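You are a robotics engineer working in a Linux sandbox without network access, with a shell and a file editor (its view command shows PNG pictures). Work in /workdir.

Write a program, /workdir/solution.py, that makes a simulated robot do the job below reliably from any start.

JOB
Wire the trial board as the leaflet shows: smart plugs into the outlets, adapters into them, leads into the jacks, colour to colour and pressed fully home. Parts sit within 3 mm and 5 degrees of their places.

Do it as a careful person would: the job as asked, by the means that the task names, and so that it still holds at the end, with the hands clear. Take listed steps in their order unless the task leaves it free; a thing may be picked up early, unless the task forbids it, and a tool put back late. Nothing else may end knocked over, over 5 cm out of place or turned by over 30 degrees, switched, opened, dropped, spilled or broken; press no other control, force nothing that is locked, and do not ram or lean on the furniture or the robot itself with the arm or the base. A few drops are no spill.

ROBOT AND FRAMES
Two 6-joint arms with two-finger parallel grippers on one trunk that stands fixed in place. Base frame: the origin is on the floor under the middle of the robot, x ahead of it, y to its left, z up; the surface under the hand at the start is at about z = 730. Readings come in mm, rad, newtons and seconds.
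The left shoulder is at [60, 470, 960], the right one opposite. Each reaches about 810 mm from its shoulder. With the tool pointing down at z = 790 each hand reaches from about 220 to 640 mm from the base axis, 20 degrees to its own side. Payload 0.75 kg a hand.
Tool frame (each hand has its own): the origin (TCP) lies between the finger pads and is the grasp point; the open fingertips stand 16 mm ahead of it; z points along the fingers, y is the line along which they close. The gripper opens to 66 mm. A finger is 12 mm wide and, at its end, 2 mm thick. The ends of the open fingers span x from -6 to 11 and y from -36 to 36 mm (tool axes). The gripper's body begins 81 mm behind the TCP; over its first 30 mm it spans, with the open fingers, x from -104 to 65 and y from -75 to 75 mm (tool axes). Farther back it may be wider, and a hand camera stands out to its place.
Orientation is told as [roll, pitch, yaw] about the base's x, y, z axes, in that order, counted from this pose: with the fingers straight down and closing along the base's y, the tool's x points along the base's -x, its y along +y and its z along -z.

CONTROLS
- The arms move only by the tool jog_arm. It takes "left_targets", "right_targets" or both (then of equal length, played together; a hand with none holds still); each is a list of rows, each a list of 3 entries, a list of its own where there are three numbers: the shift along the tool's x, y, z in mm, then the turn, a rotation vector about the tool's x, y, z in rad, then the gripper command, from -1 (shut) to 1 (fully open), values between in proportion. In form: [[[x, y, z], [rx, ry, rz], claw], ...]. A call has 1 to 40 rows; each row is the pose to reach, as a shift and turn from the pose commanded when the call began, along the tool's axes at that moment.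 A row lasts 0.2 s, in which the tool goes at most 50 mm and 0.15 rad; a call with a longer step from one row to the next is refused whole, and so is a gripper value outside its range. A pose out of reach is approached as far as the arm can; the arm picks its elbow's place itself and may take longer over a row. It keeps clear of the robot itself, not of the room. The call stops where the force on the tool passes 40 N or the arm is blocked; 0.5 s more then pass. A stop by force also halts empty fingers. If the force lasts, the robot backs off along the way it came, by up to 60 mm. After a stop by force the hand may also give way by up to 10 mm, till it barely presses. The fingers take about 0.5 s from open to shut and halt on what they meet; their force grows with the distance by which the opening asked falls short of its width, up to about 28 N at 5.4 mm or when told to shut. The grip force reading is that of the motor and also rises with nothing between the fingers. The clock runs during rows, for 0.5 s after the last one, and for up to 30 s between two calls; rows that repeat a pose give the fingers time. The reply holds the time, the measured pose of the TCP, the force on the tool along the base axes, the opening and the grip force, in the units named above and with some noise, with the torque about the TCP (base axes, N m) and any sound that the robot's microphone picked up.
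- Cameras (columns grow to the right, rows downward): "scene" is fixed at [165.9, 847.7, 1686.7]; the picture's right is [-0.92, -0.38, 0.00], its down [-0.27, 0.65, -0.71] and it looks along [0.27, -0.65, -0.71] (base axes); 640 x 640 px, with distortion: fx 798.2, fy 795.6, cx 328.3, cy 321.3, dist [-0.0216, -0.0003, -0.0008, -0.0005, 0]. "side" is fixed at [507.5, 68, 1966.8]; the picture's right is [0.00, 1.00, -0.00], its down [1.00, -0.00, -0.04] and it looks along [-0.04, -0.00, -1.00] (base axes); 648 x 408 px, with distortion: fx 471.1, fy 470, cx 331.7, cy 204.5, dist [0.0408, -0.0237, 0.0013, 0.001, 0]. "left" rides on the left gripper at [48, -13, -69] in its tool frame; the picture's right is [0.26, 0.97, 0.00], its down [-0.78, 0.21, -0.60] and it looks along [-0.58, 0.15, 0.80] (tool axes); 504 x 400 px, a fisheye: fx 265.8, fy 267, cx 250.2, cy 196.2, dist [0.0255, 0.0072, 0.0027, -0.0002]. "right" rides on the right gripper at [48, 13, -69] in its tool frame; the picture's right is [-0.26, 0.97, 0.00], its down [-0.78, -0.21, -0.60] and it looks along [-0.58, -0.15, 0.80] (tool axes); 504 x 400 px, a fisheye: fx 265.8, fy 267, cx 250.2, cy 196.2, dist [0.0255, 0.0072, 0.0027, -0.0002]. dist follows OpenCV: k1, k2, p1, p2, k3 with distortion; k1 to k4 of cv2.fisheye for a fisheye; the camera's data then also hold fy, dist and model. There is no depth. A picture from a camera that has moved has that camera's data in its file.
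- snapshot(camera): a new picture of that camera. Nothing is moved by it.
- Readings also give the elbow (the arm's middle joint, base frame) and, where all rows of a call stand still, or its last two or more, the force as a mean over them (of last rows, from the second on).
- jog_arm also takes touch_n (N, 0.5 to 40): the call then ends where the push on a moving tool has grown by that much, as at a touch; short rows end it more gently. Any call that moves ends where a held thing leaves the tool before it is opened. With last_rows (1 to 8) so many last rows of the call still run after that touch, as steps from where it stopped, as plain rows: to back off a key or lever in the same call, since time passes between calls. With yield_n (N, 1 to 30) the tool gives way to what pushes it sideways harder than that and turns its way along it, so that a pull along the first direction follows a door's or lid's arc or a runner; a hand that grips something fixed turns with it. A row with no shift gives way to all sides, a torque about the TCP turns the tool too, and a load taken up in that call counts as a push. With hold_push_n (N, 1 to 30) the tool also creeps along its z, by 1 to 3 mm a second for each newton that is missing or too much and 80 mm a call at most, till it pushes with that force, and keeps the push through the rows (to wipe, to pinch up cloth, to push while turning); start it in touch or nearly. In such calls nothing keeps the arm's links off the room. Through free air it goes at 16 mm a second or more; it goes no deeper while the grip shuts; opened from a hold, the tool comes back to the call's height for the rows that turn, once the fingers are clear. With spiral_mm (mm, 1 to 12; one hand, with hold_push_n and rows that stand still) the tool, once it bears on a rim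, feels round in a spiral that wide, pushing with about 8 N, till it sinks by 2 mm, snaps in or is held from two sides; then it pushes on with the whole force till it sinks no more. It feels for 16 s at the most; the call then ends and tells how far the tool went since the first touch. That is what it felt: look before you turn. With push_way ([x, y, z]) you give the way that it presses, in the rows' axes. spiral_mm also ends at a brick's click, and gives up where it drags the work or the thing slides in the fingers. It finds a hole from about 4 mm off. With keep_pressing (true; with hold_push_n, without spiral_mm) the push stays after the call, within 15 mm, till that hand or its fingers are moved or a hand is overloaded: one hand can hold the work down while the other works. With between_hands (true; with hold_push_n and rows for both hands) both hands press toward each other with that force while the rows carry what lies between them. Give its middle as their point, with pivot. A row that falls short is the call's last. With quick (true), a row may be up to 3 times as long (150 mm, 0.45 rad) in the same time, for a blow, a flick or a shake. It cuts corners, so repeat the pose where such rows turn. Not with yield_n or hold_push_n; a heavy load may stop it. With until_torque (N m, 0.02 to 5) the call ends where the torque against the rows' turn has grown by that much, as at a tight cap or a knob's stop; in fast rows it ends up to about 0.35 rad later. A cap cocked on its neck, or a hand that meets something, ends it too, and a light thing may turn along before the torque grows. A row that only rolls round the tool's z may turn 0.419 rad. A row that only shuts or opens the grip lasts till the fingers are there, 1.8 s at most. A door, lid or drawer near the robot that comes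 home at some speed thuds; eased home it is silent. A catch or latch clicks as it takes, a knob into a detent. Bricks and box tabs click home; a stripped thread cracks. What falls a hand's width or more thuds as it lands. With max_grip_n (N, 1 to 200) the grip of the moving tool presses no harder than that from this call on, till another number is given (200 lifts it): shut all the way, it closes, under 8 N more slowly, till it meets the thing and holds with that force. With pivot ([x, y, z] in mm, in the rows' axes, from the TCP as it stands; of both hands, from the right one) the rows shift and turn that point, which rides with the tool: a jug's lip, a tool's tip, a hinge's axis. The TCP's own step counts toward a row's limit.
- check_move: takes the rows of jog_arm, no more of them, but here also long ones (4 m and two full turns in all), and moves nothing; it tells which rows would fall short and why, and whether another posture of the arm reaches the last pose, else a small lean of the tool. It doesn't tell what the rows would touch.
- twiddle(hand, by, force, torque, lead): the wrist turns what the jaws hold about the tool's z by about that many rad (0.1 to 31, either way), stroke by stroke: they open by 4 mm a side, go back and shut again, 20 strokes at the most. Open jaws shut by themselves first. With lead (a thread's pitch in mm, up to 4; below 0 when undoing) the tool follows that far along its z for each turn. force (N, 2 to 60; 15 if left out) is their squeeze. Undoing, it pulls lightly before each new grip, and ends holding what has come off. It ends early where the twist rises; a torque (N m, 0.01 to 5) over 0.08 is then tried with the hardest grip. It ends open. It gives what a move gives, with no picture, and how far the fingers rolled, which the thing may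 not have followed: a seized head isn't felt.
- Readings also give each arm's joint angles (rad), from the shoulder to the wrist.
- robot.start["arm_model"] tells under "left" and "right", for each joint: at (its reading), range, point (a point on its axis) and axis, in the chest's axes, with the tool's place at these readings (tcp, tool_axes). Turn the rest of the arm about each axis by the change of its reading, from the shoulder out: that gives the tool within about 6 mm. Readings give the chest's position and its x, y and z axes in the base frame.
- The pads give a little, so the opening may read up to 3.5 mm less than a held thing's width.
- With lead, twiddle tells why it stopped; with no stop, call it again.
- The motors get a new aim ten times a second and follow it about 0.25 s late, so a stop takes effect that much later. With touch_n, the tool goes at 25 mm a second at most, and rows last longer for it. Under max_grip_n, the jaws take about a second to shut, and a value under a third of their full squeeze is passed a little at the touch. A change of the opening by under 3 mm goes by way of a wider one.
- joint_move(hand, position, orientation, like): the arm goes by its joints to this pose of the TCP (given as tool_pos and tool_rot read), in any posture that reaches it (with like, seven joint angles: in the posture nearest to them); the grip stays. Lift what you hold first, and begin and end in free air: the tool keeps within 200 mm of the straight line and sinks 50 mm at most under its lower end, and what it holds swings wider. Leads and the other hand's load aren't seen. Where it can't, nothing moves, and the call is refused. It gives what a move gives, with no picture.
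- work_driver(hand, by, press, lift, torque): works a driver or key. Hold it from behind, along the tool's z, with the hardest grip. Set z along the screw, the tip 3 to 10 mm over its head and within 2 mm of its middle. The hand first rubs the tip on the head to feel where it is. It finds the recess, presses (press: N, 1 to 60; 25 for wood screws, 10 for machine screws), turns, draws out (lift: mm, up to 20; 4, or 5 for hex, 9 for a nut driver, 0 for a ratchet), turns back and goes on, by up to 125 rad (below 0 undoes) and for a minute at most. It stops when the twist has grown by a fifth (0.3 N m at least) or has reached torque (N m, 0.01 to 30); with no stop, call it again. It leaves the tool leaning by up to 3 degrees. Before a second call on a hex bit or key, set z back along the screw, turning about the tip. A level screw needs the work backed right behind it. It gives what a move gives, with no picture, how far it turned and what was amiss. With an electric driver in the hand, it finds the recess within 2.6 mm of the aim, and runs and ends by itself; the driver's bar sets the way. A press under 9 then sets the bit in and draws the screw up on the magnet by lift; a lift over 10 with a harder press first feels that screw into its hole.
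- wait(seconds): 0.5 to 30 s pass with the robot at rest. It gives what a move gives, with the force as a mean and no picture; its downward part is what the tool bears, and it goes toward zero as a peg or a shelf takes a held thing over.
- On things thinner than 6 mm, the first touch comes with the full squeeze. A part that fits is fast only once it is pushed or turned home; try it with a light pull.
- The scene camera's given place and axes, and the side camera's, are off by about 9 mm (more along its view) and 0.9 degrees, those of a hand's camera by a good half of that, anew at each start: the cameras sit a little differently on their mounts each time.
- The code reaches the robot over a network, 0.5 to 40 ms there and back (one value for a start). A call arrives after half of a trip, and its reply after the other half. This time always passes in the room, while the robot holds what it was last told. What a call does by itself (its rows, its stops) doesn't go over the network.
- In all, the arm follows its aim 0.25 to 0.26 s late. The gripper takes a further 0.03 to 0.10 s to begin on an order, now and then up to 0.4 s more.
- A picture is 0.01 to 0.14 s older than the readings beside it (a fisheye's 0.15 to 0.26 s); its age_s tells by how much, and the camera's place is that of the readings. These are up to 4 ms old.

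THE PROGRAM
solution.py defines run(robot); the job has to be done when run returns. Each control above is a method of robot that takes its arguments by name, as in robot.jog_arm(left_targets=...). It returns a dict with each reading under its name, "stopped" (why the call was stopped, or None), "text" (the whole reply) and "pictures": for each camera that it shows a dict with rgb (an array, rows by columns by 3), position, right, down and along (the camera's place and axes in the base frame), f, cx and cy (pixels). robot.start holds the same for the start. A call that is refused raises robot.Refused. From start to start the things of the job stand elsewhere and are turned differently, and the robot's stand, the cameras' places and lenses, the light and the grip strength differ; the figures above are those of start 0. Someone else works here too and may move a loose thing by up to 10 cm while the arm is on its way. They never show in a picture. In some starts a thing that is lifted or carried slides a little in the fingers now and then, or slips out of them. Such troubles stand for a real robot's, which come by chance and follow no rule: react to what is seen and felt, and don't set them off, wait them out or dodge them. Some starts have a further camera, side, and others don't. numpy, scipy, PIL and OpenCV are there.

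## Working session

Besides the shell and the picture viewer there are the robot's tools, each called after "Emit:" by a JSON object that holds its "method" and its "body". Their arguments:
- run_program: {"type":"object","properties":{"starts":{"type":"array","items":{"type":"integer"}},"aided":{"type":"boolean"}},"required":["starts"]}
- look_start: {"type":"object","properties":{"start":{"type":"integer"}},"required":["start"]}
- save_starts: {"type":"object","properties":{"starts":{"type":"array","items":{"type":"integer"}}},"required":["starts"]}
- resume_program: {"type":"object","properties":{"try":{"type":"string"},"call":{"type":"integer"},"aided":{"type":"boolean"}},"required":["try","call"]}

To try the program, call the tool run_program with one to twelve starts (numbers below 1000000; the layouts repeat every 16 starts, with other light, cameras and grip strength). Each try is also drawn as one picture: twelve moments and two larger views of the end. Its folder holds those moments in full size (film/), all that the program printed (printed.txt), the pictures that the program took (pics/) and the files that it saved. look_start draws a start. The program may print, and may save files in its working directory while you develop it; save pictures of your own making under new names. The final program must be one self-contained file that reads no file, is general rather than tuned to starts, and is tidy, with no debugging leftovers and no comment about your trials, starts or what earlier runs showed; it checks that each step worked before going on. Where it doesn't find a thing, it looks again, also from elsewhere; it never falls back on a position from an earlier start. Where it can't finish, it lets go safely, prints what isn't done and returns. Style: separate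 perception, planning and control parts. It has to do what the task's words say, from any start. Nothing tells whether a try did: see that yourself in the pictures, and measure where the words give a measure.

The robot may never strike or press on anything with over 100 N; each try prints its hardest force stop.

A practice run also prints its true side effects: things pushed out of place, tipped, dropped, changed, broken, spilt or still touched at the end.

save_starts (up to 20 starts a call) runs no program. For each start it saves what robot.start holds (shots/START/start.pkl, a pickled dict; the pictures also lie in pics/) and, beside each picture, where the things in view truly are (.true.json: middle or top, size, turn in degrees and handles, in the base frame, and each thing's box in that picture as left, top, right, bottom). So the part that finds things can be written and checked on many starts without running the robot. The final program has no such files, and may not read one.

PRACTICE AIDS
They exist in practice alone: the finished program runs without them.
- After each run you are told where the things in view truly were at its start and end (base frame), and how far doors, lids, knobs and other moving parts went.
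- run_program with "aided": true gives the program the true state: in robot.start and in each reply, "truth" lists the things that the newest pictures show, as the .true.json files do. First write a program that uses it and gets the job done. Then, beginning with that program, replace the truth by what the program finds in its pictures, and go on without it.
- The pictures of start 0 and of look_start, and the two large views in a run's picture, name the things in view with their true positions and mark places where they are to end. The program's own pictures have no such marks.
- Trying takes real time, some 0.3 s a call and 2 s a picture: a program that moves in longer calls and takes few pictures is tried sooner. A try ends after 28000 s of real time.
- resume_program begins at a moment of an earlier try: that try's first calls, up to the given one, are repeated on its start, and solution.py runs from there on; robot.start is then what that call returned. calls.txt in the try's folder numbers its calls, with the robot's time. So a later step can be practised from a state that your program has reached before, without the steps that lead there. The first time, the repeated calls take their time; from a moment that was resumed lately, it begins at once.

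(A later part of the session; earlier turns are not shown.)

```bash
cd /workdir && wc -l src/*.py && ls dev && cat src/a_geometry.py src/b_shapes.py
```

```text
   164 src/a_geometry.py
   145 src/b_shapes.py
   187 src/c_models.py
   289 src/d_vision.py
   173 src/e_kinematics.py
    49 src/f_eyes.py
   307 src/g_world.py
   273 src/h_planner.py
   123 src/k_arm.py
    95 src/l_hand.py
   371 src/m_job.py
  2176 total
b1.py
b2.py
b3.py
ba0.py
ba1.py
bench.py
boardviews.pkl
boardviews2.pkl
brief.sh
c1.py
c2.py
c3.py
c4.py
c5.py
c6.py
ckpt_old.py
crop.py
e1.py
e2.py
e3.py
e4.py
e5.py
e6.py
e7.py
e8.py
e9.py
ed.py
entries.py
full.sh
geom.py
geom2.py
heard.py
hooks.py
k1.py
k2.py
lib.py
mk.sh
mont.py
old
picks.py
presses.py
rec.py
refine.py
replay.py
resume.sh
show.py
snaps.py
state.py
t1.py
t2.py
t3.py
t4.py
t5.py
t6.py
tilts.py
tipall.py
tipz.py
txt.py
vcat.py
xbase.py
zoom.py
from functools import lru_cache

import numpy as np
import cv2
from scipy.spatial import ConvexHull
from scipy.spatial.transform import Rotation

# =============================================================================
# Geometry (mm, rad; poses are 4x4 matrices)
# =============================================================================

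DEG = np.pi / 180
EX, EY, EZ = np.eye(3)
TOOL_DOWN = np.diag([-1.0, 1.0, -1.0])


def pose(rot=None, pos=(0, 0, 0)):
    T = np.eye(4)
    if rot is not None:
        T[:3, :3] = rot
    T[:3, 3] = pos
    return T


def shift(x=0.0, y=0.0, z=0.0):
    return pose(None, (x, y, z))


def rot_exp(vector):
    return cv2.Rodrigues(np.asarray(vector, float))[0]


def rot_log(rot):
    return Rotation.from_matrix(rot).as_rotvec()


def turn(axis, angle):
    return pose(rot_exp(axis * angle))


def inv(T):
    """Inverse of a pose, or of each of many."""
    out = np.array(T, float)
    out[..., :3, :3] = np.swapaxes(T[..., :3, :3], -1, -2)
    out[..., :3, 3] = -(out[..., :3, :3] @ T[..., :3, 3:])[..., 0]
    return out


def apply(T, points):
    return np.asarray(points, float) @ T[:3, :3].T + T[:3, 3]


def twist_pose(twist):
    """Pose from [shift, rotation vector]."""
    return pose(rot_exp(twist[3:]), twist[:3])


def pose_twist(T):
    return np.r_[T[:3, 3], rot_log(T[:3, :3])]


def heading(T):
    return np.arctan2(T[1, 0], T[0, 0])


def wrap(angle):
    return (angle + np.pi) % (2 * np.pi) - np.pi


def norm(v):
    return np.linalg.norm(v, axis=-1)


def dot(a, b):
    return (a * b).sum(-1)


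def unit(v):
    return v / np.maximum(norm(v), 1e-12)[..., None]


def blend(A, B, share):
    """Pose that lies the given share of the way from A to B."""
    return A @ twist_pose(share * pose_twist(inv(A) @ B))


def separation(A, B):
    """Distance and angle between two poses."""
    twist = pose_twist(inv(A) @ B)
    return norm(twist[:3]), norm(twist[3:])


class Lens:
    """Maps points in a camera's own axes to pixels and back."""

    def __init__(self, picture):
        self.focal = np.array([picture["f"], picture.get("fy", picture["f"])], float)
        self.centre = np.array([picture["cx"], picture["cy"]], float)
        self.dist = np.asarray(picture.get("dist", np.zeros(5)), float)
        self.fisheye = picture.get("model") == "fisheye"
        self.height, self.width = picture["rgb"].shape[:2]

    def project(self, points):
        x, y, z = points[..., 0], points[..., 1], points[..., 2]
        k = self.dist
        if self.fisheye:
            r = np.maximum(np.hypot(x, y), 1e-9)
            angle = np.arctan2(r, z)
            a2 = np.minimum(angle * angle, 2.5)
            gain = angle * (1 + a2 * (k[0] + a2 * (k[1] + a2 * (k[2] + a2 * k[3])))) / r
            u, v = x * gain, y * gain
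        else:
            z = np.maximum(z, 1e-3)
            x, y = x / z, y / z
            r2 = np.minimum(x * x + y * y, 1.5)
            gain = 1 + r2 * (k[0] + r2 * (k[1] + r2 * k[4]))
            u = x * gain + 2 * k[2] * x * y + k[3] * (r2 + 2 * x * x)
            v = y * gain + 2 * k[3] * x * y + k[2] * (r2 + 2 * y * y)
        return np.stack([u, v], -1) * self.focal + self.centre

    def rays(self, pixels):
        goal = (np.asarray(pixels, float) - self.centre) / self.focal
        guess = goal.copy()
        for _ in range(8):
            r = np.maximum(norm(guess), 1e-9)[..., None]
            if self.fisheye:
                ray = np.concatenate([guess / r * np.sin(r), np.cos(r)], -1)
            else:
                ray = np.concatenate([guess, np.ones_like(r)], -1)
            guess = guess + goal - (self.project(ray) - self.centre) / self.focal
        return unit(ray)

    def coarse_rays(self):
        """Rays through every fourth pixel."""
        u, v = np.meshgrid(np.arange(1.5, self.width, 4), np.arange(1.5, self.height, 4))
        return self.rays(np.stack([u, v], -1))

    def contains(self, pixels, margin=0):
        u, v = pixels[..., 0], pixels[..., 1]
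        return (u >= margin) & (u <= self.width - 1 - margin) & (v >= margin) & (v <= self.height - 1 - margin)


def told_camera_pose(picture):
    axes = np.column_stack([picture["right"], picture["down"], picture["along"]])
    return pose(Rotation.from_matrix(axes).as_matrix(), picture["position"])


def read_tool_pose(reply, hand):
    rot = Rotation.from_euler("xyz", reply[hand + "_tool_rot"]).as_matrix()
    return pose(rot @ TOOL_DOWN, reply[hand + "_tool_pos"])


class Trouble(Exception):
    """A step did not work out; the caller decides whether to try again."""


class Blocked(Trouble):
    """The robot stopped a move."""


class Missing(Trouble):
    """A thing was looked for all over the table in vain."""


# =============================================================================
# Shapes: every thing is a set of convex solids with a material each
# =============================================================================

COLOURS = ("blue", "red", "green")

# Colour of a face that is turned upward, as a multiple of the table's grey.
LOOKS = {
    "table": (0.88, 0.88, 0.88), "white": (1.39, 1.37, 1.33), "grey": (1.1, 1.1, 1.12),
    "slate": (0.5, 0.5, 0.52), "black": (0.26, 0.25, 0.25), "hole": (0.25, 0.25, 0.25),
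    "finger": (0.3, 0.3, 0.3), "metal": (0.9, 0.9, 0.9), "wood": (1.16, 1.01, 0.8),
    "brown": (0.55, 0.43, 0.34), "red": (1.1, 0.33, 0.3), "green": (0.42, 0.78, 0.42),
    "blue": (0.38, 0.56, 0.96), "button": (1.05, 1.08, 1.12),
}
MATERIALS = list(LOOKS)
LOOK_TABLE = np.array([LOOKS[m] for m in MATERIALS])
# Materials that can be told from the table by a single pixel.
TELLING = COLOURS + ("white", "black", "hole", "wood", "brown")


class Solid:
    """Convex hull of some corners; 'lines' are the edges worth matching in a picture."""

    def __init__(self, corners, material, lines=(), decal=False):
        self.corners = np.asarray(corners, float)
        self.material = MATERIALS.index(material)
        self.lines = list(lines)
        self.decal = decal
        planes = ConvexHull(self.corners).equations
        self.planes = planes[np.sort(np.unique(np.round(planes, 4) + 0.0, axis=0, return_index=True)[1])]

    def placed(self, T):
        return Solid(apply(T, self.corners), MATERIALS[self.material], [apply(T, np.array(line)) for line in self.lines], self.decal)


def loft(first, second, material, rims=(0, 1), sides=True, decal=False):
    """Solid between two outlines of equally many points."""
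    lines = list(zip(first, second)) if sides else []
    for rim in rims:
        outline = (first, second)[rim]
        lines += list(zip(outline, np.roll(outline, 1, 0)))
    return Solid(np.r_[first, second], material, lines, decal)


def rectangle(xs, ys, z, radius=0.0):
    points = []
    for k, (x, y) in enumerate(((xs[1] - radius, ys[1] - radius), (xs[0] + radius, ys[1] - radius),
                                (xs[0] + radius, ys[0] + radius), (xs[1] - radius, ys[0] + radius))):
        for angle in (k + np.linspace(0, 1, 4 if radius else 1)) * np.pi / 2:
            points.append((x + radius * np.cos(angle), y + radius * np.sin(angle), z))
    return np.array(points)


def circle(x, y, z, radius, count=10):
    """Outline of a circle that stands square to the x axis."""
    angles = np.arange(count) * 2 * np.pi / count
    return np.column_stack([np.full(count, x), y + radius * np.cos(angles), z + radius * np.sin(angles)])


def span(middle, half):
    return middle - half, middle + half


def block(xs, ys, zs, material, radius=0.0, rims=(0, 1), sides=True):
    return loft(rectangle(xs, ys, zs[0], radius), rectangle(xs, ys, zs[1], radius), material, rims, sides)


def decal(xs, ys, z, material, radius=0.0):
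    return loft(rectangle(xs, ys, z - 0.1, radius), rectangle(xs, ys, z + 0.05, radius), material, (1,), False, True)


class Shape:
    """A rigid thing: casts rays and offers sample points along its edges."""

    def __init__(self, solids, spacing=2.0):
        self.solids = solids
        self.planes = np.concatenate([s.planes for s in solids]).astype(np.float32)
        counts = [len(s.planes) for s in solids]
        self.first_plane = np.r_[0, np.cumsum(counts)[:-1]]
        self.plane_owner = np.repeat(np.arange(len(solids)), counts)
        self.materials = np.array([s.material for s in solids])
        self.corners = np.concatenate([s.corners for s in solids])
        self.low, self.high = self.corners.min(0), self.corners.max(0)
        self.middle = (self.low + self.high) / 2
        self.radius = norm(self.corners - self.middle).max()
        points, steps, owners = [np.zeros((0, 3))], [np.zeros((0, 3))], []
        for index, solid in enumerate(solids):
            for start, end in solid.lines:
                start, end = np.asarray(start, float), np.asarray(end, float)
                count = max(1, int(round(norm(end - start) / spacing)))
                points.append(start + (np.arange(count)[:, None] + 0.5) / count * (end - start))
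                steps.append(np.tile((end - start) / count, (count, 1)))
                owners += [index] * count
        self.edge_points, self.edge_steps = np.concatenate(points), np.concatenate(steps)
        self.edge_owner = np.array(owners, int)
        self._skin = None

    def skin(self):
        """Sample points on the outer faces: places, normals, areas and materials."""
        if self._skin is None:
            random = np.random.default_rng(1)
            parts = []
            for solid in self.solids:
                if MATERIALS[solid.material] not in TELLING:
                    continue
                hull = ConvexHull(solid.corners)
                triangles = solid.corners[hull.simplices]
                areas = norm(np.cross(triangles[:, 1] - triangles[:, 0], triangles[:, 2] - triangles[:, 0]))
                count = int(np.clip(hull.area ** 0.5 * 1.2, 8, 110))
                chosen = np.searchsorted(np.cumsum(areas) / areas.sum(), (np.arange(count) + 0.5) / count)
                places = (random.dirichlet((1, 1, 1), count)[:, :, None] * triangles[chosen]).sum(1)
                normals = hull.equations[chosen, :3]
                bare = self.clearance(places + 0.02 * normals) > 0
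                parts.append((places[bare], normals[bare], np.full(bare.sum(), hull.area / count),
                              np.full(bare.sum(), solid.material)))
            self._skin = [np.concatenate(column) for column in zip(*parts)]
        return self._skin

    def cast(self, origin, rays):
        """For each ray: distance (inf for a miss), the solid that it meets and the normal there."""
        depth = np.full(len(rays), np.inf)
        solid = np.zeros(len(rays), int)
        normal = np.zeros((len(rays), 3))
        to_middle = self.middle - origin
        near = np.flatnonzero(to_middle @ to_middle - np.maximum(rays @ to_middle, 0) ** 2 < self.radius ** 2)
        if len(near):
            slope = self.planes[:, :3] @ rays[near].T.astype(np.float32)
            slope[np.abs(slope) < 1e-9] = 1e-9
            at = -(self.planes[:, :3] @ origin.astype(np.float32) + self.planes[:, 3])[:, None] / slope
            entries = np.where(slope < 0, at, -np.inf)
            enter = np.maximum.reduceat(entries, self.first_plane)
            leave = np.minimum.reduceat(np.where(slope > 0, at, np.inf), self.first_plane)
            enter[(enter > leave) | (enter <= 0)] = np.inf
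            solid[near] = first = enter.argmin(0)
            depth[near] = enter.min(0)
            entries[self.plane_owner[:, None] != first] = -np.inf
            normal[near] = self.planes[entries.argmax(0), :3]
        return depth, solid, normal

    def clearance(self, points):
        """Lower bound of each point's distance from the shape; below zero inside it."""
        heights = self.planes[:, :3] @ points.T.astype(np.float32) + self.planes[:, 3:]
        return np.maximum.reduceat(heights, self.first_plane).min(0)
```

```bash
cd /workdir && cat src/c_models.py src/d_vision.py
```

```text
# =============================================================================
# Models of the things. Blades point down and barrel tips along +x; a plug's
# origin is where it bears on its socket, and a socket's origin is that point too.
# =============================================================================

TABLE_Z = 730.0
OUTLETS = {colour: shift(0, y, 40.0) for colour, y in zip(("blue", "red", "green"), (-65, 0, 65))}
ADAPTER_SEAT = shift(-0.9, 0, 37.5)  # in the smart plug's axes
JACKS = {colour: shift(-4.75, y, 41.3) for colour, y in zip(("blue", "green", "red"), (-124, -174, -224))}


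def slots(x, y, z):
    return [decal(span(x, 4.5), span(y - 6.35, 2.2), z, "hole"), decal(span(x, 5.3), span(y + 6.35, 2.2), z, "hole")]


def board_shape():
    """The board, about the point of the table that lies under its middle outlet."""
    solids = [block((-50, 59.3), (-264.7, 109.5), (0, 11.4), "wood"),
              block(span(0, 35.2), span(0, 96.5), (11.4, 17.9), "slate", 3, rims=(0,)),
              block((7.3, 51.8), (-247.4, -100.7), (11.4, 60.3), "grey", rims=(1,))]
    for colour in COLOURS:
        y = OUTLETS[colour][1, 3]
        solids += [block(span(0, 33.9), span(y, 29.8), (17.9, 39), "white", 2.7, rims=(1,)),
                   decal((-46.9, -37.3), span(y, 24), 11.4, colour)] + slots(0, y, 39)
        x, y = JACKS[colour][:2, 3]
        solids += [block((x, 7.3), span(y, 15.55), span(41.2, 15.45), colour),
                   loft(circle(x + 0.1, y, 41.3, 4.1), circle(x - 0.05, y, 41.3, 4.1), "hole", (1,), False, True)]
    return Shape(solids, 2.5)


def blades():
    return [block(span(0, 3.2), span(y, 0.75), (-16, 0), "metal", rims=(), sides=False) for y in (-6.35, 6.35)]


def banded_case(xs, half_width, levels, radius, proud, bevel, material, colour):
    """A rounded case with a bevelled top and a coloured band that stands a little proud of it."""
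    ys, wider = span(0, half_width), np.array([-1, 1])
    cap = [rectangle(xs, ys, levels[2], radius), rectangle(xs, ys, levels[3] - bevel, radius),
           rectangle(xs - bevel * wider, ys - bevel * wider, levels[3], radius - bevel)]
    lines = list(zip(cap[0], cap[1])) + [line for rim in cap for line in zip(rim, np.roll(rim, 1, 0))]
    return [block(xs, ys, levels[:2], material, radius),
            block(xs + proud * wider, ys + proud * wider, levels[1:3], colour, radius + proud),
            Solid(np.concatenate(cap), material, lines)]


def smart_plug_solids(colour):
    return (banded_case((-36, 26), 17.95, (0.1, 3.9, 29, 36), 4.7, 0.05, 0.2, "white", colour) + slots(0, 0, 36)
            + [decal((-32.2, -23.9), span(0, 9.05), 36, "button", 2)] + blades())


def adapter_solids(colour):
    return (banded_case((-35.5, 19.8), 15.35, (0.4, 4.65, 25.8, 32), 3.6, 0.2, 1.4, "black", colour)
            + [decal((-29.7, 6.6), span(0, 12), 32, colour),
               loft(circle(-35.7, 0, 19.05, 4), circle(-46.5, 0, 19.05, 1.95), "black", (0,))] + blades())


def barrel_plug_solids(colour):
    sections = [rectangle(span(0, 6.32), span(0, 6.32), x, 1.9)[:, [2, 0, 1]] for x in (-26.75, 0)]
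    return [loft(*sections, colour), loft(circle(-26.75, 0, 0, 4.2), circle(-37, 0, 0, 2.35), colour, (1,)),
            loft(circle(0, 0, 0, 2.8), circle(9.5, 0, 0, 2.8), "metal", (1,)),
            loft(circle(-37, 0, 0, 1.45), circle(-42, 0, 0, 1.45), "black", ())]


def box_points(box, counts=(3, 3, 3)):
    return np.stack(np.meshgrid(*map(np.linspace, box[0], box[1], counts)), -1).reshape(-1, 3)


def headed(poses, degrees):
    """Each of the poses turned about the upright by each of the angles."""
    return np.array([turn(EZ, angle * DEG) @ T for T in poses for angle in degrees])


class Kind:
    """One sort of plug.

    case: its box without prongs; way, prong: direction and length of the push into its socket;
    forces: the pushes (N) with which it is pressed home, one after the other;
    rests: the directions, in its own axes, that point down when it is laid on the table; falls: others that may;
    pinches: closing axes, each with the point that comes to 'pad' in the tool's axes, the best for pushing first;
    holder: the block that it stands in.
    """

    def __init__(self, name, solids, case, way, prong, forces, rests, falls, pinches, pad, holder=None):
        self.name, self.way, self.prong, self.forces, self.pinches = name, way, prong, forces, pinches
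        self.rolls = bool(way[0])
        self.shapes = {colour: Shape(solids(colour), 1.5) for colour in COLOURS}
        self.pad = np.array(pad, float)
        self.case = np.array(case, float).T
        self.middle = self.case.mean(0)
        self.bulk = np.array([self.shapes["red"].low, self.shapes["red"].high])
        self.outline = np.r_[box_points(self.case), [prong * way]]
        self.holder = holder and Shape([block(*holder, (-21, 0), "brown", rims=(), sides=False)])
        self.rests, self.falls = ([self.resting(unit(np.array(down, float))) for down in downs] for downs in (rests, falls))
        self.lying_poses = headed(self.rests + self.falls, range(0, 360, 15))
        self.leaning_poses = headed([self.resting(down) for down in unit(box_points([[-1] * 3, [1] * 3], (4, 4, 4)))], range(0, 360, 20))
        self.usual_poses = headed([shift(-self.middle[0], 0, TABLE_Z + 21)], range(-60, 61, 12)) if holder else self.lying_poses

    def resting(self, down):
        """Pose on the table with the case's middle over the base frame's origin."""
        axis = np.cross(down, -EZ) if abs(down[2]) < 0.999 else EY
        T = turn(unit(axis), np.arccos(-down[2])) @ shift(*-self.middle)
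        return shift(z=TABLE_Z - apply(T, self.shapes["red"].corners)[:, 2].min()) @ T

    def righted(self, T):
        """Of the poses that look like this one, the most upright."""
        quarters = range(4 if self.rolls else 1)
        return max((T @ turn(EX, quarter * 90 * DEG) for quarter in quarters), key=lambda T: T[2, 2])

    def levelled(self, T):
        """The pose without its roll, for a plug that may be gripped however it has rolled."""
        return T @ turn(EX, -np.arctan2(T[2, 1], T[2, 2])) if self.rolls else T

    def turned(self, T, axis, degrees):
        """The pose turned about the case's middle by each of the angles."""
        return [T @ shift(*self.middle) @ turn(axis, angle * DEG) @ shift(*-self.middle) for angle in degrees]

    def rollings(self, T):
        return self.turned(T, EX, (0, 22, -22, 45)) if self.rolls else [T]

    def lookalikes(self, T):
        """Poses that are easily taken for this one."""
        if self.rolls:
            return self.turned(T, EY, (-18, 18))
        return (self.turned(T, EX, (90, 180, 270))
                + self.turned(self.turned(T, EZ, (180,))[0], EX, (0, 90, 180, 270)))

    def grounded(self, T):
        """The pose brought right onto the table, if it is nearly there."""
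        height = apply(T, self.shapes["red"].corners)[:, 2].min() - TABLE_Z
        return shift(z=-height) @ T if height < 7 else T

    def tip(self, lie):
        """For a pose in the socket's axes: the offset of the prongs' tip across the mouth, and its distance from it."""
        point = apply(lie, self.prong * self.way)
        return point - (point @ self.way) * self.way, -point @ self.way

    def entered(self, lie):
        miss, distance = self.tip(lie)
        return distance < -2.5 and norm(miss) < 5

    def gap(self, lie):
        """How far it is from being home."""
        return -lie[:3, 3] @ self.way

    def seated(self, lie):
        return self.gap(lie) < 1.6 and norm(rot_log(self.levelled(lie)[:3, :3])) < 4 * DEG


SMART_PLUG = Kind("smart plug", smart_plug_solids, ((-36, 26), (-18, 18), (0, 36)), -EZ, 16, (13, 19, 23, 24, 24, 25),
                  [(16, 0, -22), (-16, 0, -32)], [EY, -EY, EZ, EX, -EX],
                  [(EY, (4, 0, 18)), (EY, (-4, 0, 18)), (EY, (-20, 0, 20)), (EZ, (-17, 0, 18))], (3, 0, 8), (span(0, 45), span(0, 35)))
ADAPTER = Kind("adapter", adapter_solids, ((-35.7, 20), (-15.5, 15.5), (0, 32)), -EZ, 13.7, (13, 19, 22, 24, 24),
               [(16, 0, -16.5), (-16, 0, -31.5)], [EY, -EY, EZ, EX],
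               [(EY, (4, 0, 16)), (EY, (-3, 0, 17)), (EY, (-12, 0, 18)), (EY, (-24, 0, 20)), (EY, (-30, 0, 25)),
                (EY, (-35, 0, 29)), (EZ, (-17, 0, 16))], (3, 0, 8), (span(0, 30), span(0, 42)))
BARREL_PLUG = Kind("barrel plug", barrel_plug_solids, ((-26.75, 0), span(0, 6.5), span(0, 6.5)), EX, 9.5, (4, 8, 12, 16, 19, 22),
                   [-EZ], [(0, 1, -2), (0, -1, -2)], [(EY, (-15, 0, 2.5))], (3, 0, 12.5))
KINDS = (SMART_PLUG, ADAPTER, BARREL_PLUG)


def finger_solids(side, gap):
    """One finger in the tool's axes: a wedge, its knuckle and its root."""
    def place(points):
        return (np.array(points, float) + (0, gap / 2, 0)) * (1, side, 1)

    tip = place([(8.2, 0, 18), (-0.8, 0, 18), (8.2, 1, 18), (-0.8, 1, 18)])
    heel = place([(19.4, 4.7, -35), (-25.8, 6.2, -49.4), (19.4, 21.7, -35), (-25.8, 24, -49.4)])
    root = place([(x, y, -55) for x in (-24.3, 19.3) for y in (6.6, 24.3)])
    lines = [(tip[0], tip[1]), (tip[1], 0.2 * tip[1] + 0.8 * heel[1]), (tip[2], 0.1 * tip[2] + 0.9 * heel[2])]
    angles = np.arange(12) * np.pi / 6
    knuckle = [place([(19.7 + 9.5 * np.cos(a), y, -46 + 9.5 * np.sin(a)) for a in angles]) for y in (5.5, 24)]
    return [Solid(np.r_[tip, heel, root], "finger", lines), loft(*knuckle, "finger", (), False),
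            Solid(place([(x, y, z) for x in (-20.3, 19.3) for y in (6.6, 24.5) for z in (-81, -55)]), "finger")]


@lru_cache(maxsize=None)
def fingers_shape(gap):
    return Shape(finger_solids(1, gap) + finger_solids(-1, gap), 1.0)


BOARD = board_shape()
BOARD_BOXES = np.array([[(-50, -265, 0), (60, 110, 11.5)], [(-35, -96.5, 0), (35, 96.5, 39)],
                        [(7, -248, 0), (52, -100, 60.5)], [(-5, -240, 25), (8, -108, 57)]])
HANGING_LEAD = np.array([(-110, -12, -75), (-45, 12, 20)])
PLINTH = np.array([(-400, -900, 0), (185, 900, 835)])


# =============================================================================
# Perception: matching shapes to pictures
# =============================================================================

UNKNOWN = MATERIALS.index("table")
LOOK_SPREAD = np.array([0.42, 0.09, 0.09])
USUAL_GLARE = 0.35  # pixels by which a bright face seems to reach into a black one


def look_features(rgb):
    """Log brightness and two chromas of colours that are given relative to the table's grey."""
    total = rgb.sum(-1) + 0.15
    return np.stack([np.log(total / 3.15), (rgb[..., 0] - rgb[..., 1]) / total,
                     (rgb[..., 2] - (rgb[..., 0] + rgb[..., 1]) / 2) / total], -1)


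class Photo:
    """A picture with its colours scaled so that the table reads (1, 1, 1)."""

    def __init__(self, picture, glare=USUAL_GLARE):
        self.lens = Lens(picture)
        self.glare = glare
        rgb = np.asarray(picture["rgb"], np.float32)
        some = cv2.blur(rgb, (5, 5))[::4, ::4].reshape(-1, 3)
        level = some.mean(1)
        plain = (some.max(1) - some.min(1) < 0.22 * level) & (level > 0.5 * np.percentile(level, 85))
        grey = np.median(some[plain], 0) if plain.sum() > 50 else np.full(3, np.median(level))
        self.grey = np.maximum(grey, 10)
        self.ceiling = 255 / self.grey
        self.rgb = cv2.GaussianBlur(rgb / self.grey, (0, 0), 0.6)
        self.hidden = np.zeros(rgb.shape[:2], bool)
        self._evidence = None

    def evidence(self):
        """For each material and pixel, from -1 to 1: how much the pixel speaks for that material."""
        if self._evidence is None:
            def ramp(value, low, high):
                return np.clip((value - low) / (high - low), 0, 1)

            r, g, b = np.moveaxis(self.rgb, -1, 0)
            top = self.rgb.max(-1) + 0.06
            level = self.rgb.mean(-1)
            shares = {"red": ramp((r - np.maximum(g, b)) / top, 0.3, 0.45),
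                      "green": ramp((g - np.maximum(r, b)) / top, 0.12, 0.26),
                      "blue": ramp((b - np.maximum(r, g)) / top, 0.15, 0.28)}
            coloured = np.max(list(shares.values()), 0)
            warm = ramp((r - b) / top, 0.08, 0.2) * (1 - coloured)
            plain = 1 - np.maximum(coloured, warm)
            maps = {colour: share - (1 - share) * ramp(level, 0.0, 0.25) for colour, share in shares.items()}
            bright = np.maximum(ramp(level, 1.08, 1.25), 0.4 * ramp(level / self.ceiling.mean(), 0.95, 0.99))
            maps["white"] = 0.5 * (plain * (ramp(level, 0.3, 0.55) + bright) - 1)
            maps["black"] = 0.5 * (2 * (1 - coloured) * (1 - 0.5 * warm) * ramp(level, 0.5, 0.3) - 1)
            maps["hole"] = 2 * ramp(level, 0.7, 0.3) - 1
            maps["wood"] = 0.2 * (2 * warm * ramp(level, 0.25, 0.4) - 1)
            maps["brown"] = 0.3 * (2 * warm * ramp(level, 0.85, 0.65) - 1)
            self._evidence = np.zeros((len(MATERIALS),) + level.shape, np.float32)
            for name, value in maps.items():
                self._evidence[MATERIALS.index(name)] = value * ~self.hidden
        return self._evidence

    def covered(self, camera, bodies):
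        """The pixels that these bodies cover, with a little to spare."""
        rays = self.lens.coarse_rays()
        depth = cast_scene(bodies, camera[:3, 3], rays.reshape(-1, 3) @ camera[:3, :3].T)[0]
        covered = cv2.dilate(np.isfinite(depth).reshape(rays.shape[:2]).astype(np.uint8), np.ones((3, 3)))
        return cv2.resize(covered, self.hidden.shape[::-1], interpolation=cv2.INTER_NEAREST) > 0

    def hide(self, camera, bodies):
        """Marks the pixels that these bodies cover as telling nothing."""
        self.hidden |= self.covered(camera, bodies)
        self._evidence = None

    def sample(self, pixels):
        pixels = np.asarray(pixels, np.float32)
        flat = pixels.reshape(len(pixels), -1, 2)
        colours = cv2.remap(self.rgb, flat[..., 0], flat[..., 1], cv2.INTER_CUBIC, borderMode=cv2.BORDER_REPLICATE)
        return np.maximum(colours, 0).reshape(pixels.shape[:-1] + (3,))

    def expected(self, material, upward):
        shade = 0.68 + 0.32 * np.clip(upward, -0.5, 1)
        return look_features(np.minimum(LOOK_TABLE[material] * shade[..., None], self.ceiling))


def cast_scene(bodies, origin, rays):
    """First hit of each ray among (shape, pose) bodies: distance, body, solid, material, normal's z."""
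    count = len(rays)
    depth, body, solid = np.full(count, np.inf), np.full(count, -1), np.zeros(count, int)
    material, upward = np.full(count, UNKNOWN), np.ones(count)
    for index, (shape, T) in enumerate(bodies):
        d, s, n = shape.cast(apply(inv(T), origin), rays @ T[:3, :3])
        hit = d < depth
        depth[hit], body[hit], solid[hit] = d[hit], index, s[hit]
        material[hit], upward[hit] = shape.materials[s[hit]], n[hit] @ T[2, :3]
    return depth, body, solid, material, upward


class Outline:
    """The edge points of one body that a picture should show, with the looks on either side of them."""

    def __init__(self, photo, camera, bodies, index):
        shape, T = bodies[index]
        self.photo = photo
        lens = photo.lens
        view = inv(camera) @ T
        points = apply(view, shape.edge_points)
        steps = shape.edge_steps @ view[:3, :3].T
        pixels = lens.project(points)
        length = norm(lens.project(points + steps) - pixels)
        stride = np.clip(np.floor(2.0 / np.maximum(length, 1e-3)), 1, 4)
        keep = np.flatnonzero(lens.contains(pixels, 5) & (points[:, 2] > 0.3 * norm(points))
                              & (length > 0.1) & (np.arange(len(points)) % stride == 0))
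        ray = unit(points[keep])
        across = unit(np.cross(steps[keep], ray)) / lens.focal[0]
        offsets = np.array([-2.2, -0.4, 0.4, 2.2])
        rays = unit(ray + offsets[:, None, None] * across).reshape(-1, 3) @ camera[:3, :3].T
        depth, body, solid, material, upward = (a.reshape(4, -1) for a in cast_scene(bodies, camera[:3, 3], rays))
        looks = photo.expected(material, upward)
        own = (body[1:3] == index) & (solid[1:3] == shape.edge_owner[keep])
        in_sight = own.any(0) & (depth[1:3].max(0) > 0.995 * norm(points[keep]) - 0.5)
        contrast = norm((looks[2] - looks[1]) / LOOK_SPREAD)
        crowding = np.maximum(norm((looks[0] - looks[1]) / LOOK_SPREAD), norm((looks[3] - looks[2]) / LOOK_SPREAD))
        finger = material == MATERIALS.index("finger")
        masked = finger.any(0) & (shape.materials[0] != MATERIALS.index("finger"))
        good = in_sight & (contrast > 0.55) & (crowding < 0.6 * contrast) & ~masked
        keep = keep[good]
        self.points, self.steps = shape.edge_points[keep], shape.edge_steps[keep]
        self.sample_index = keep
        self.looks = looks[1:3, good]
        self.known = material[1:3, good] != UNKNOWN
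        self.materials = material[1:3, good]
        self.upward = upward[1:3, good]
        crease = (material[1] == material[2])[good]
        self.weight = np.minimum(length[keep] * stride[keep] / 3, 1) * np.where(crease, 0.25, 1)
        self.weight *= np.clip(contrast[good] / 2, 0.3, 1)

    def __len__(self):
        return len(self.points)

    def search(self, view, reach):
        """Scores each place across each edge, up to 'reach' pixels off, as being that edge."""
        lens = self.photo.lens
        pixels = lens.project(apply(view, self.points))
        along = unit(lens.project(apply(view, self.points + 0.01 * self.steps)) - pixels)
        self.origin, self.normal = pixels, np.column_stack([along[:, 1], -along[:, 0]])
        offsets = np.arange(-reach - 2, reach + 2.01, 0.5)
        places = pixels[:, None] + offsets[:, None] * self.normal[:, None]
        colours = (self.photo.sample(places - 0.7 * along[:, None]) + self.photo.sample(places + 0.7 * along[:, None])) / 2
        slope = norm(colours[:, 5:-3] - colours[:, 3:-5])
        sides = look_features(colours[:, :-8]), look_features(colours[:, 8:])
        score = np.ones_like(slope)
        dimming = np.minimum(*(wanted[:, :1] - seen[..., 0] for seen, wanted in zip(sides, self.looks)))
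        shadow = (0.7 * np.clip(dimming, 0, 1) * self.known.all(0)[:, None])[..., None] * (1, 0, 0)
        for seen, wanted, known in zip(sides, self.looks, self.known):
            tint = wanted[:, None] * (0, 1, 1)
            paling = np.clip(dot(wanted[:, None] - seen, tint) / (dot(tint, tint) + 1e-6), -0.2, 0.4)
            misfit = (((seen + shadow + paling[..., None] * tint - wanted[:, None]) / LOOK_SPREAD) ** 2).sum(-1)
            score *= np.maximum(1 / (1 + misfit / 6) ** 2, np.where(known, 0.0, 0.4)[:, None])
        change = (sides[1] - sides[0]) / LOOK_SPREAD
        wanted = ((self.looks[1] - self.looks[0]) / LOOK_SPREAD)[:, None]
        agreement = (change * unit(wanted)).sum(-1)
        score *= np.clip(agreement / np.clip(0.4 * norm(wanted), 0.3, 2.0), 0, 1)
        before, here, after = slope[:, :-2], slope[:, 1:-1], slope[:, 2:]
        peak = (here >= before) & (here > after) & lens.contains(places[:, 5:-5], 2)
        levels = colours[:, 1:-9].mean(-1), colours[:, 9:-1].mean(-1)
        self.brightening = (levels[1] - levels[0]) / (levels[1] + levels[0] + 0.05)
        summit = np.clip(0.25 * (after - before) / np.maximum(2 * here - before - after, 1e-6), -0.25, 0.25)
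        self.offsets = offsets[5:-5] + summit + self.photo.glare * self.brightening
        self.scores = score[:, 1:-1] * peak * np.clip(here / np.maximum(slope.max(1, keepdims=True), 1e-6) * 3, 0, 1)

    def linearise(self, view):
        """How far each edge has moved across itself since the search, and its change with the body's twist."""
        lens = self.photo.lens
        points = apply(view, self.points)
        pixels = lens.project(points)
        moved = ((pixels - self.origin) * self.normal).sum(1)
        pull = np.column_stack([((lens.project(points + 0.01 * axis) - pixels) * self.normal).sum(1) / 0.01
                                for axis in view[:3, :3].T])
        return moved, np.column_stack([pull, np.cross(self.points, pull)])

    def match(self, moved, width):
        """Soft choice of the edge found near each expected one: the gap to it and the trust in it."""
        gaps = self.offsets - moved[:, None]
        trust = self.scores / (1 + (gaps / width) ** 2) ** 2
        self.best = np.arange(len(gaps)), trust.argmax(1)
        return gaps[self.best], trust[self.best]


def support(photo, camera, shape, poses, only=None):
    """For many poses of a shape, or of only one material of it: the evidence and the area, in pixels."""
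    points, normals, areas, materials = shape.skin()
    if only is not None:
        areas = areas * (materials == MATERIALS.index(only))
    evidence, lens = photo.evidence(), photo.lens
    scores, sizes = [], []
    for first in range(0, len(poses), 500):
        views = (inv(camera) @ poses[first:first + 500]).astype(np.float32)
        turned = views[:, :3, :3].transpose(0, 2, 1)
        places = points.astype(np.float32) @ turned + views[:, None, :3, 3]
        facing = -((normals.astype(np.float32) @ turned) * places).sum(-1)
        pixels = lens.project(places)
        inside = lens.contains(pixels) & (places[..., 2] > 0)
        size = np.maximum(facing, 0) * inside * areas * lens.focal[0] ** 2 / np.maximum(norm(places), 20) ** 3
        u, v = np.moveaxis(np.rint(np.where(inside[..., None], pixels, 0)).astype(int), -1, 0)
        scores.append((size * evidence[materials, v, u]).sum(1))
        sizes.append((size * ~photo.hidden[v, u]).sum(1))
    return np.concatenate(scores), np.concatenate(sizes)


def twist_poses(twists):
    poses = np.tile(np.eye(4), (len(twists), 1, 1))
    poses[:, :3, :3], poses[:, :3, 3] = Rotation.from_rotvec(twists[:, 3:]).as_matrix(), twists[:, :3]
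    return poses


def spread(shifts, turns):
    """Covariance of a twist, from its deviations in mm and degrees."""
    return np.diag(np.r_[np.broadcast_to(shifts, 3), np.broadcast_to(turns, 3) * DEG] ** 2)


def adjoint(T):
    """Carries a twist from the axes of T to the axes that T is given in."""
    A = np.zeros((6, 6))
    A[:3, :3] = A[3:, 3:] = T[:3, :3]
    A[:3, 3:] = np.cross(T[:3, 3], T[:3, :3].T).T
    return A


def carry_spread(covariance, source, target):
    """Covariance of a twist in the axes of 'source', restated in the axes of 'target'."""
    A = adjoint(inv(target) @ source)
    return A @ covariance @ A.T


def coarse_fit(photo, camera, shape, guess, covariance, draws=600, rounds=6):
    """Random search around a guess for the pose with the most evidence."""
    random = np.random.default_rng(2)
    root = np.linalg.cholesky(covariance + 1e-12 * np.eye(6))
    mean, scatter = np.zeros(6), 1.5 * np.eye(6)
    for _ in range(rounds):
        draw = mean + random.standard_normal((draws, 6)) @ np.linalg.cholesky(scatter).T
        score, size = support(photo, camera, shape, guess @ twist_poses(draw @ root.T))
        best = draw[np.argsort(0.004 * size.mean() * (draw ** 2).sum(1) - score)[:max(12, draws // 25)]]
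        mean, scatter = best.mean(0), np.cov(best.T) + 0.08 * scatter
    return guess @ twist_pose(root @ mean)


class Fit:
    """Pose of one body that puts its edges on those of a picture, given a guess and its covariance."""

    EDGE_ERROR = 0.8

    def __init__(self, photo, camera, bodies, index, covariance, start=None, reaches=(9, 4, 3)):
        shape, guess = bodies[index]
        bodies = list(bodies)
        prior = np.linalg.inv(covariance)
        T = guess if start is None else start
        self.quality, self.count, self.information = 0.0, 0.0, np.zeros((6, 6))
        for reach in reaches:
            bodies[index] = (shape, T)
            self.outline = outline = Outline(photo, camera, bodies, index)
            if len(outline) < 8:
                break
            outline.search(inv(camera) @ T, reach)
            for width in np.array([0.6, 0.45, 0.3, 0.25]) * reach:
                moved, slopes = outline.linearise(inv(camera) @ T)
                gaps, trust = outline.match(moved, width)
                weight = outline.weight * trust / self.EDGE_ERROR ** 2
                self.information = slopes.T @ (weight[:, None] * slopes)
                pull = slopes.T @ (weight * gaps) - prior @ pose_twist(inv(guess) @ T)
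                T = T @ twist_pose(np.linalg.solve(self.information + prior, pull))
            trust = outline.match(outline.linearise(inv(camera) @ T)[0], 2.0)[1]
            self.count = outline.weight.sum()
            self.quality = (outline.weight * np.minimum(trust / 0.3, 1)).sum() / self.count
        self.pose, self.view = T, inv(camera) @ T
        self.covariance = np.linalg.inv(self.information + prior)
        offset = pose_twist(inv(guess) @ T)
        self.surprise = offset @ prior @ offset

    def glare(self):
        """The camera's glare that would fit this picture best, and the weight of that estimate."""
        outline = self.outline
        moved, slopes = outline.linearise(self.view)
        gaps, trust = outline.match(moved, 1.0)
        slopes = np.column_stack([slopes, -outline.brightening[outline.best]])
        weight = outline.weight * trust / self.EDGE_ERROR ** 2
        covariance = np.linalg.inv(slopes.T @ (weight[:, None] * slopes) + 1e-3 * np.eye(7))
        return outline.photo.glare + covariance[6] @ slopes.T @ (weight * gaps), 1 / covariance[6, 6]
```

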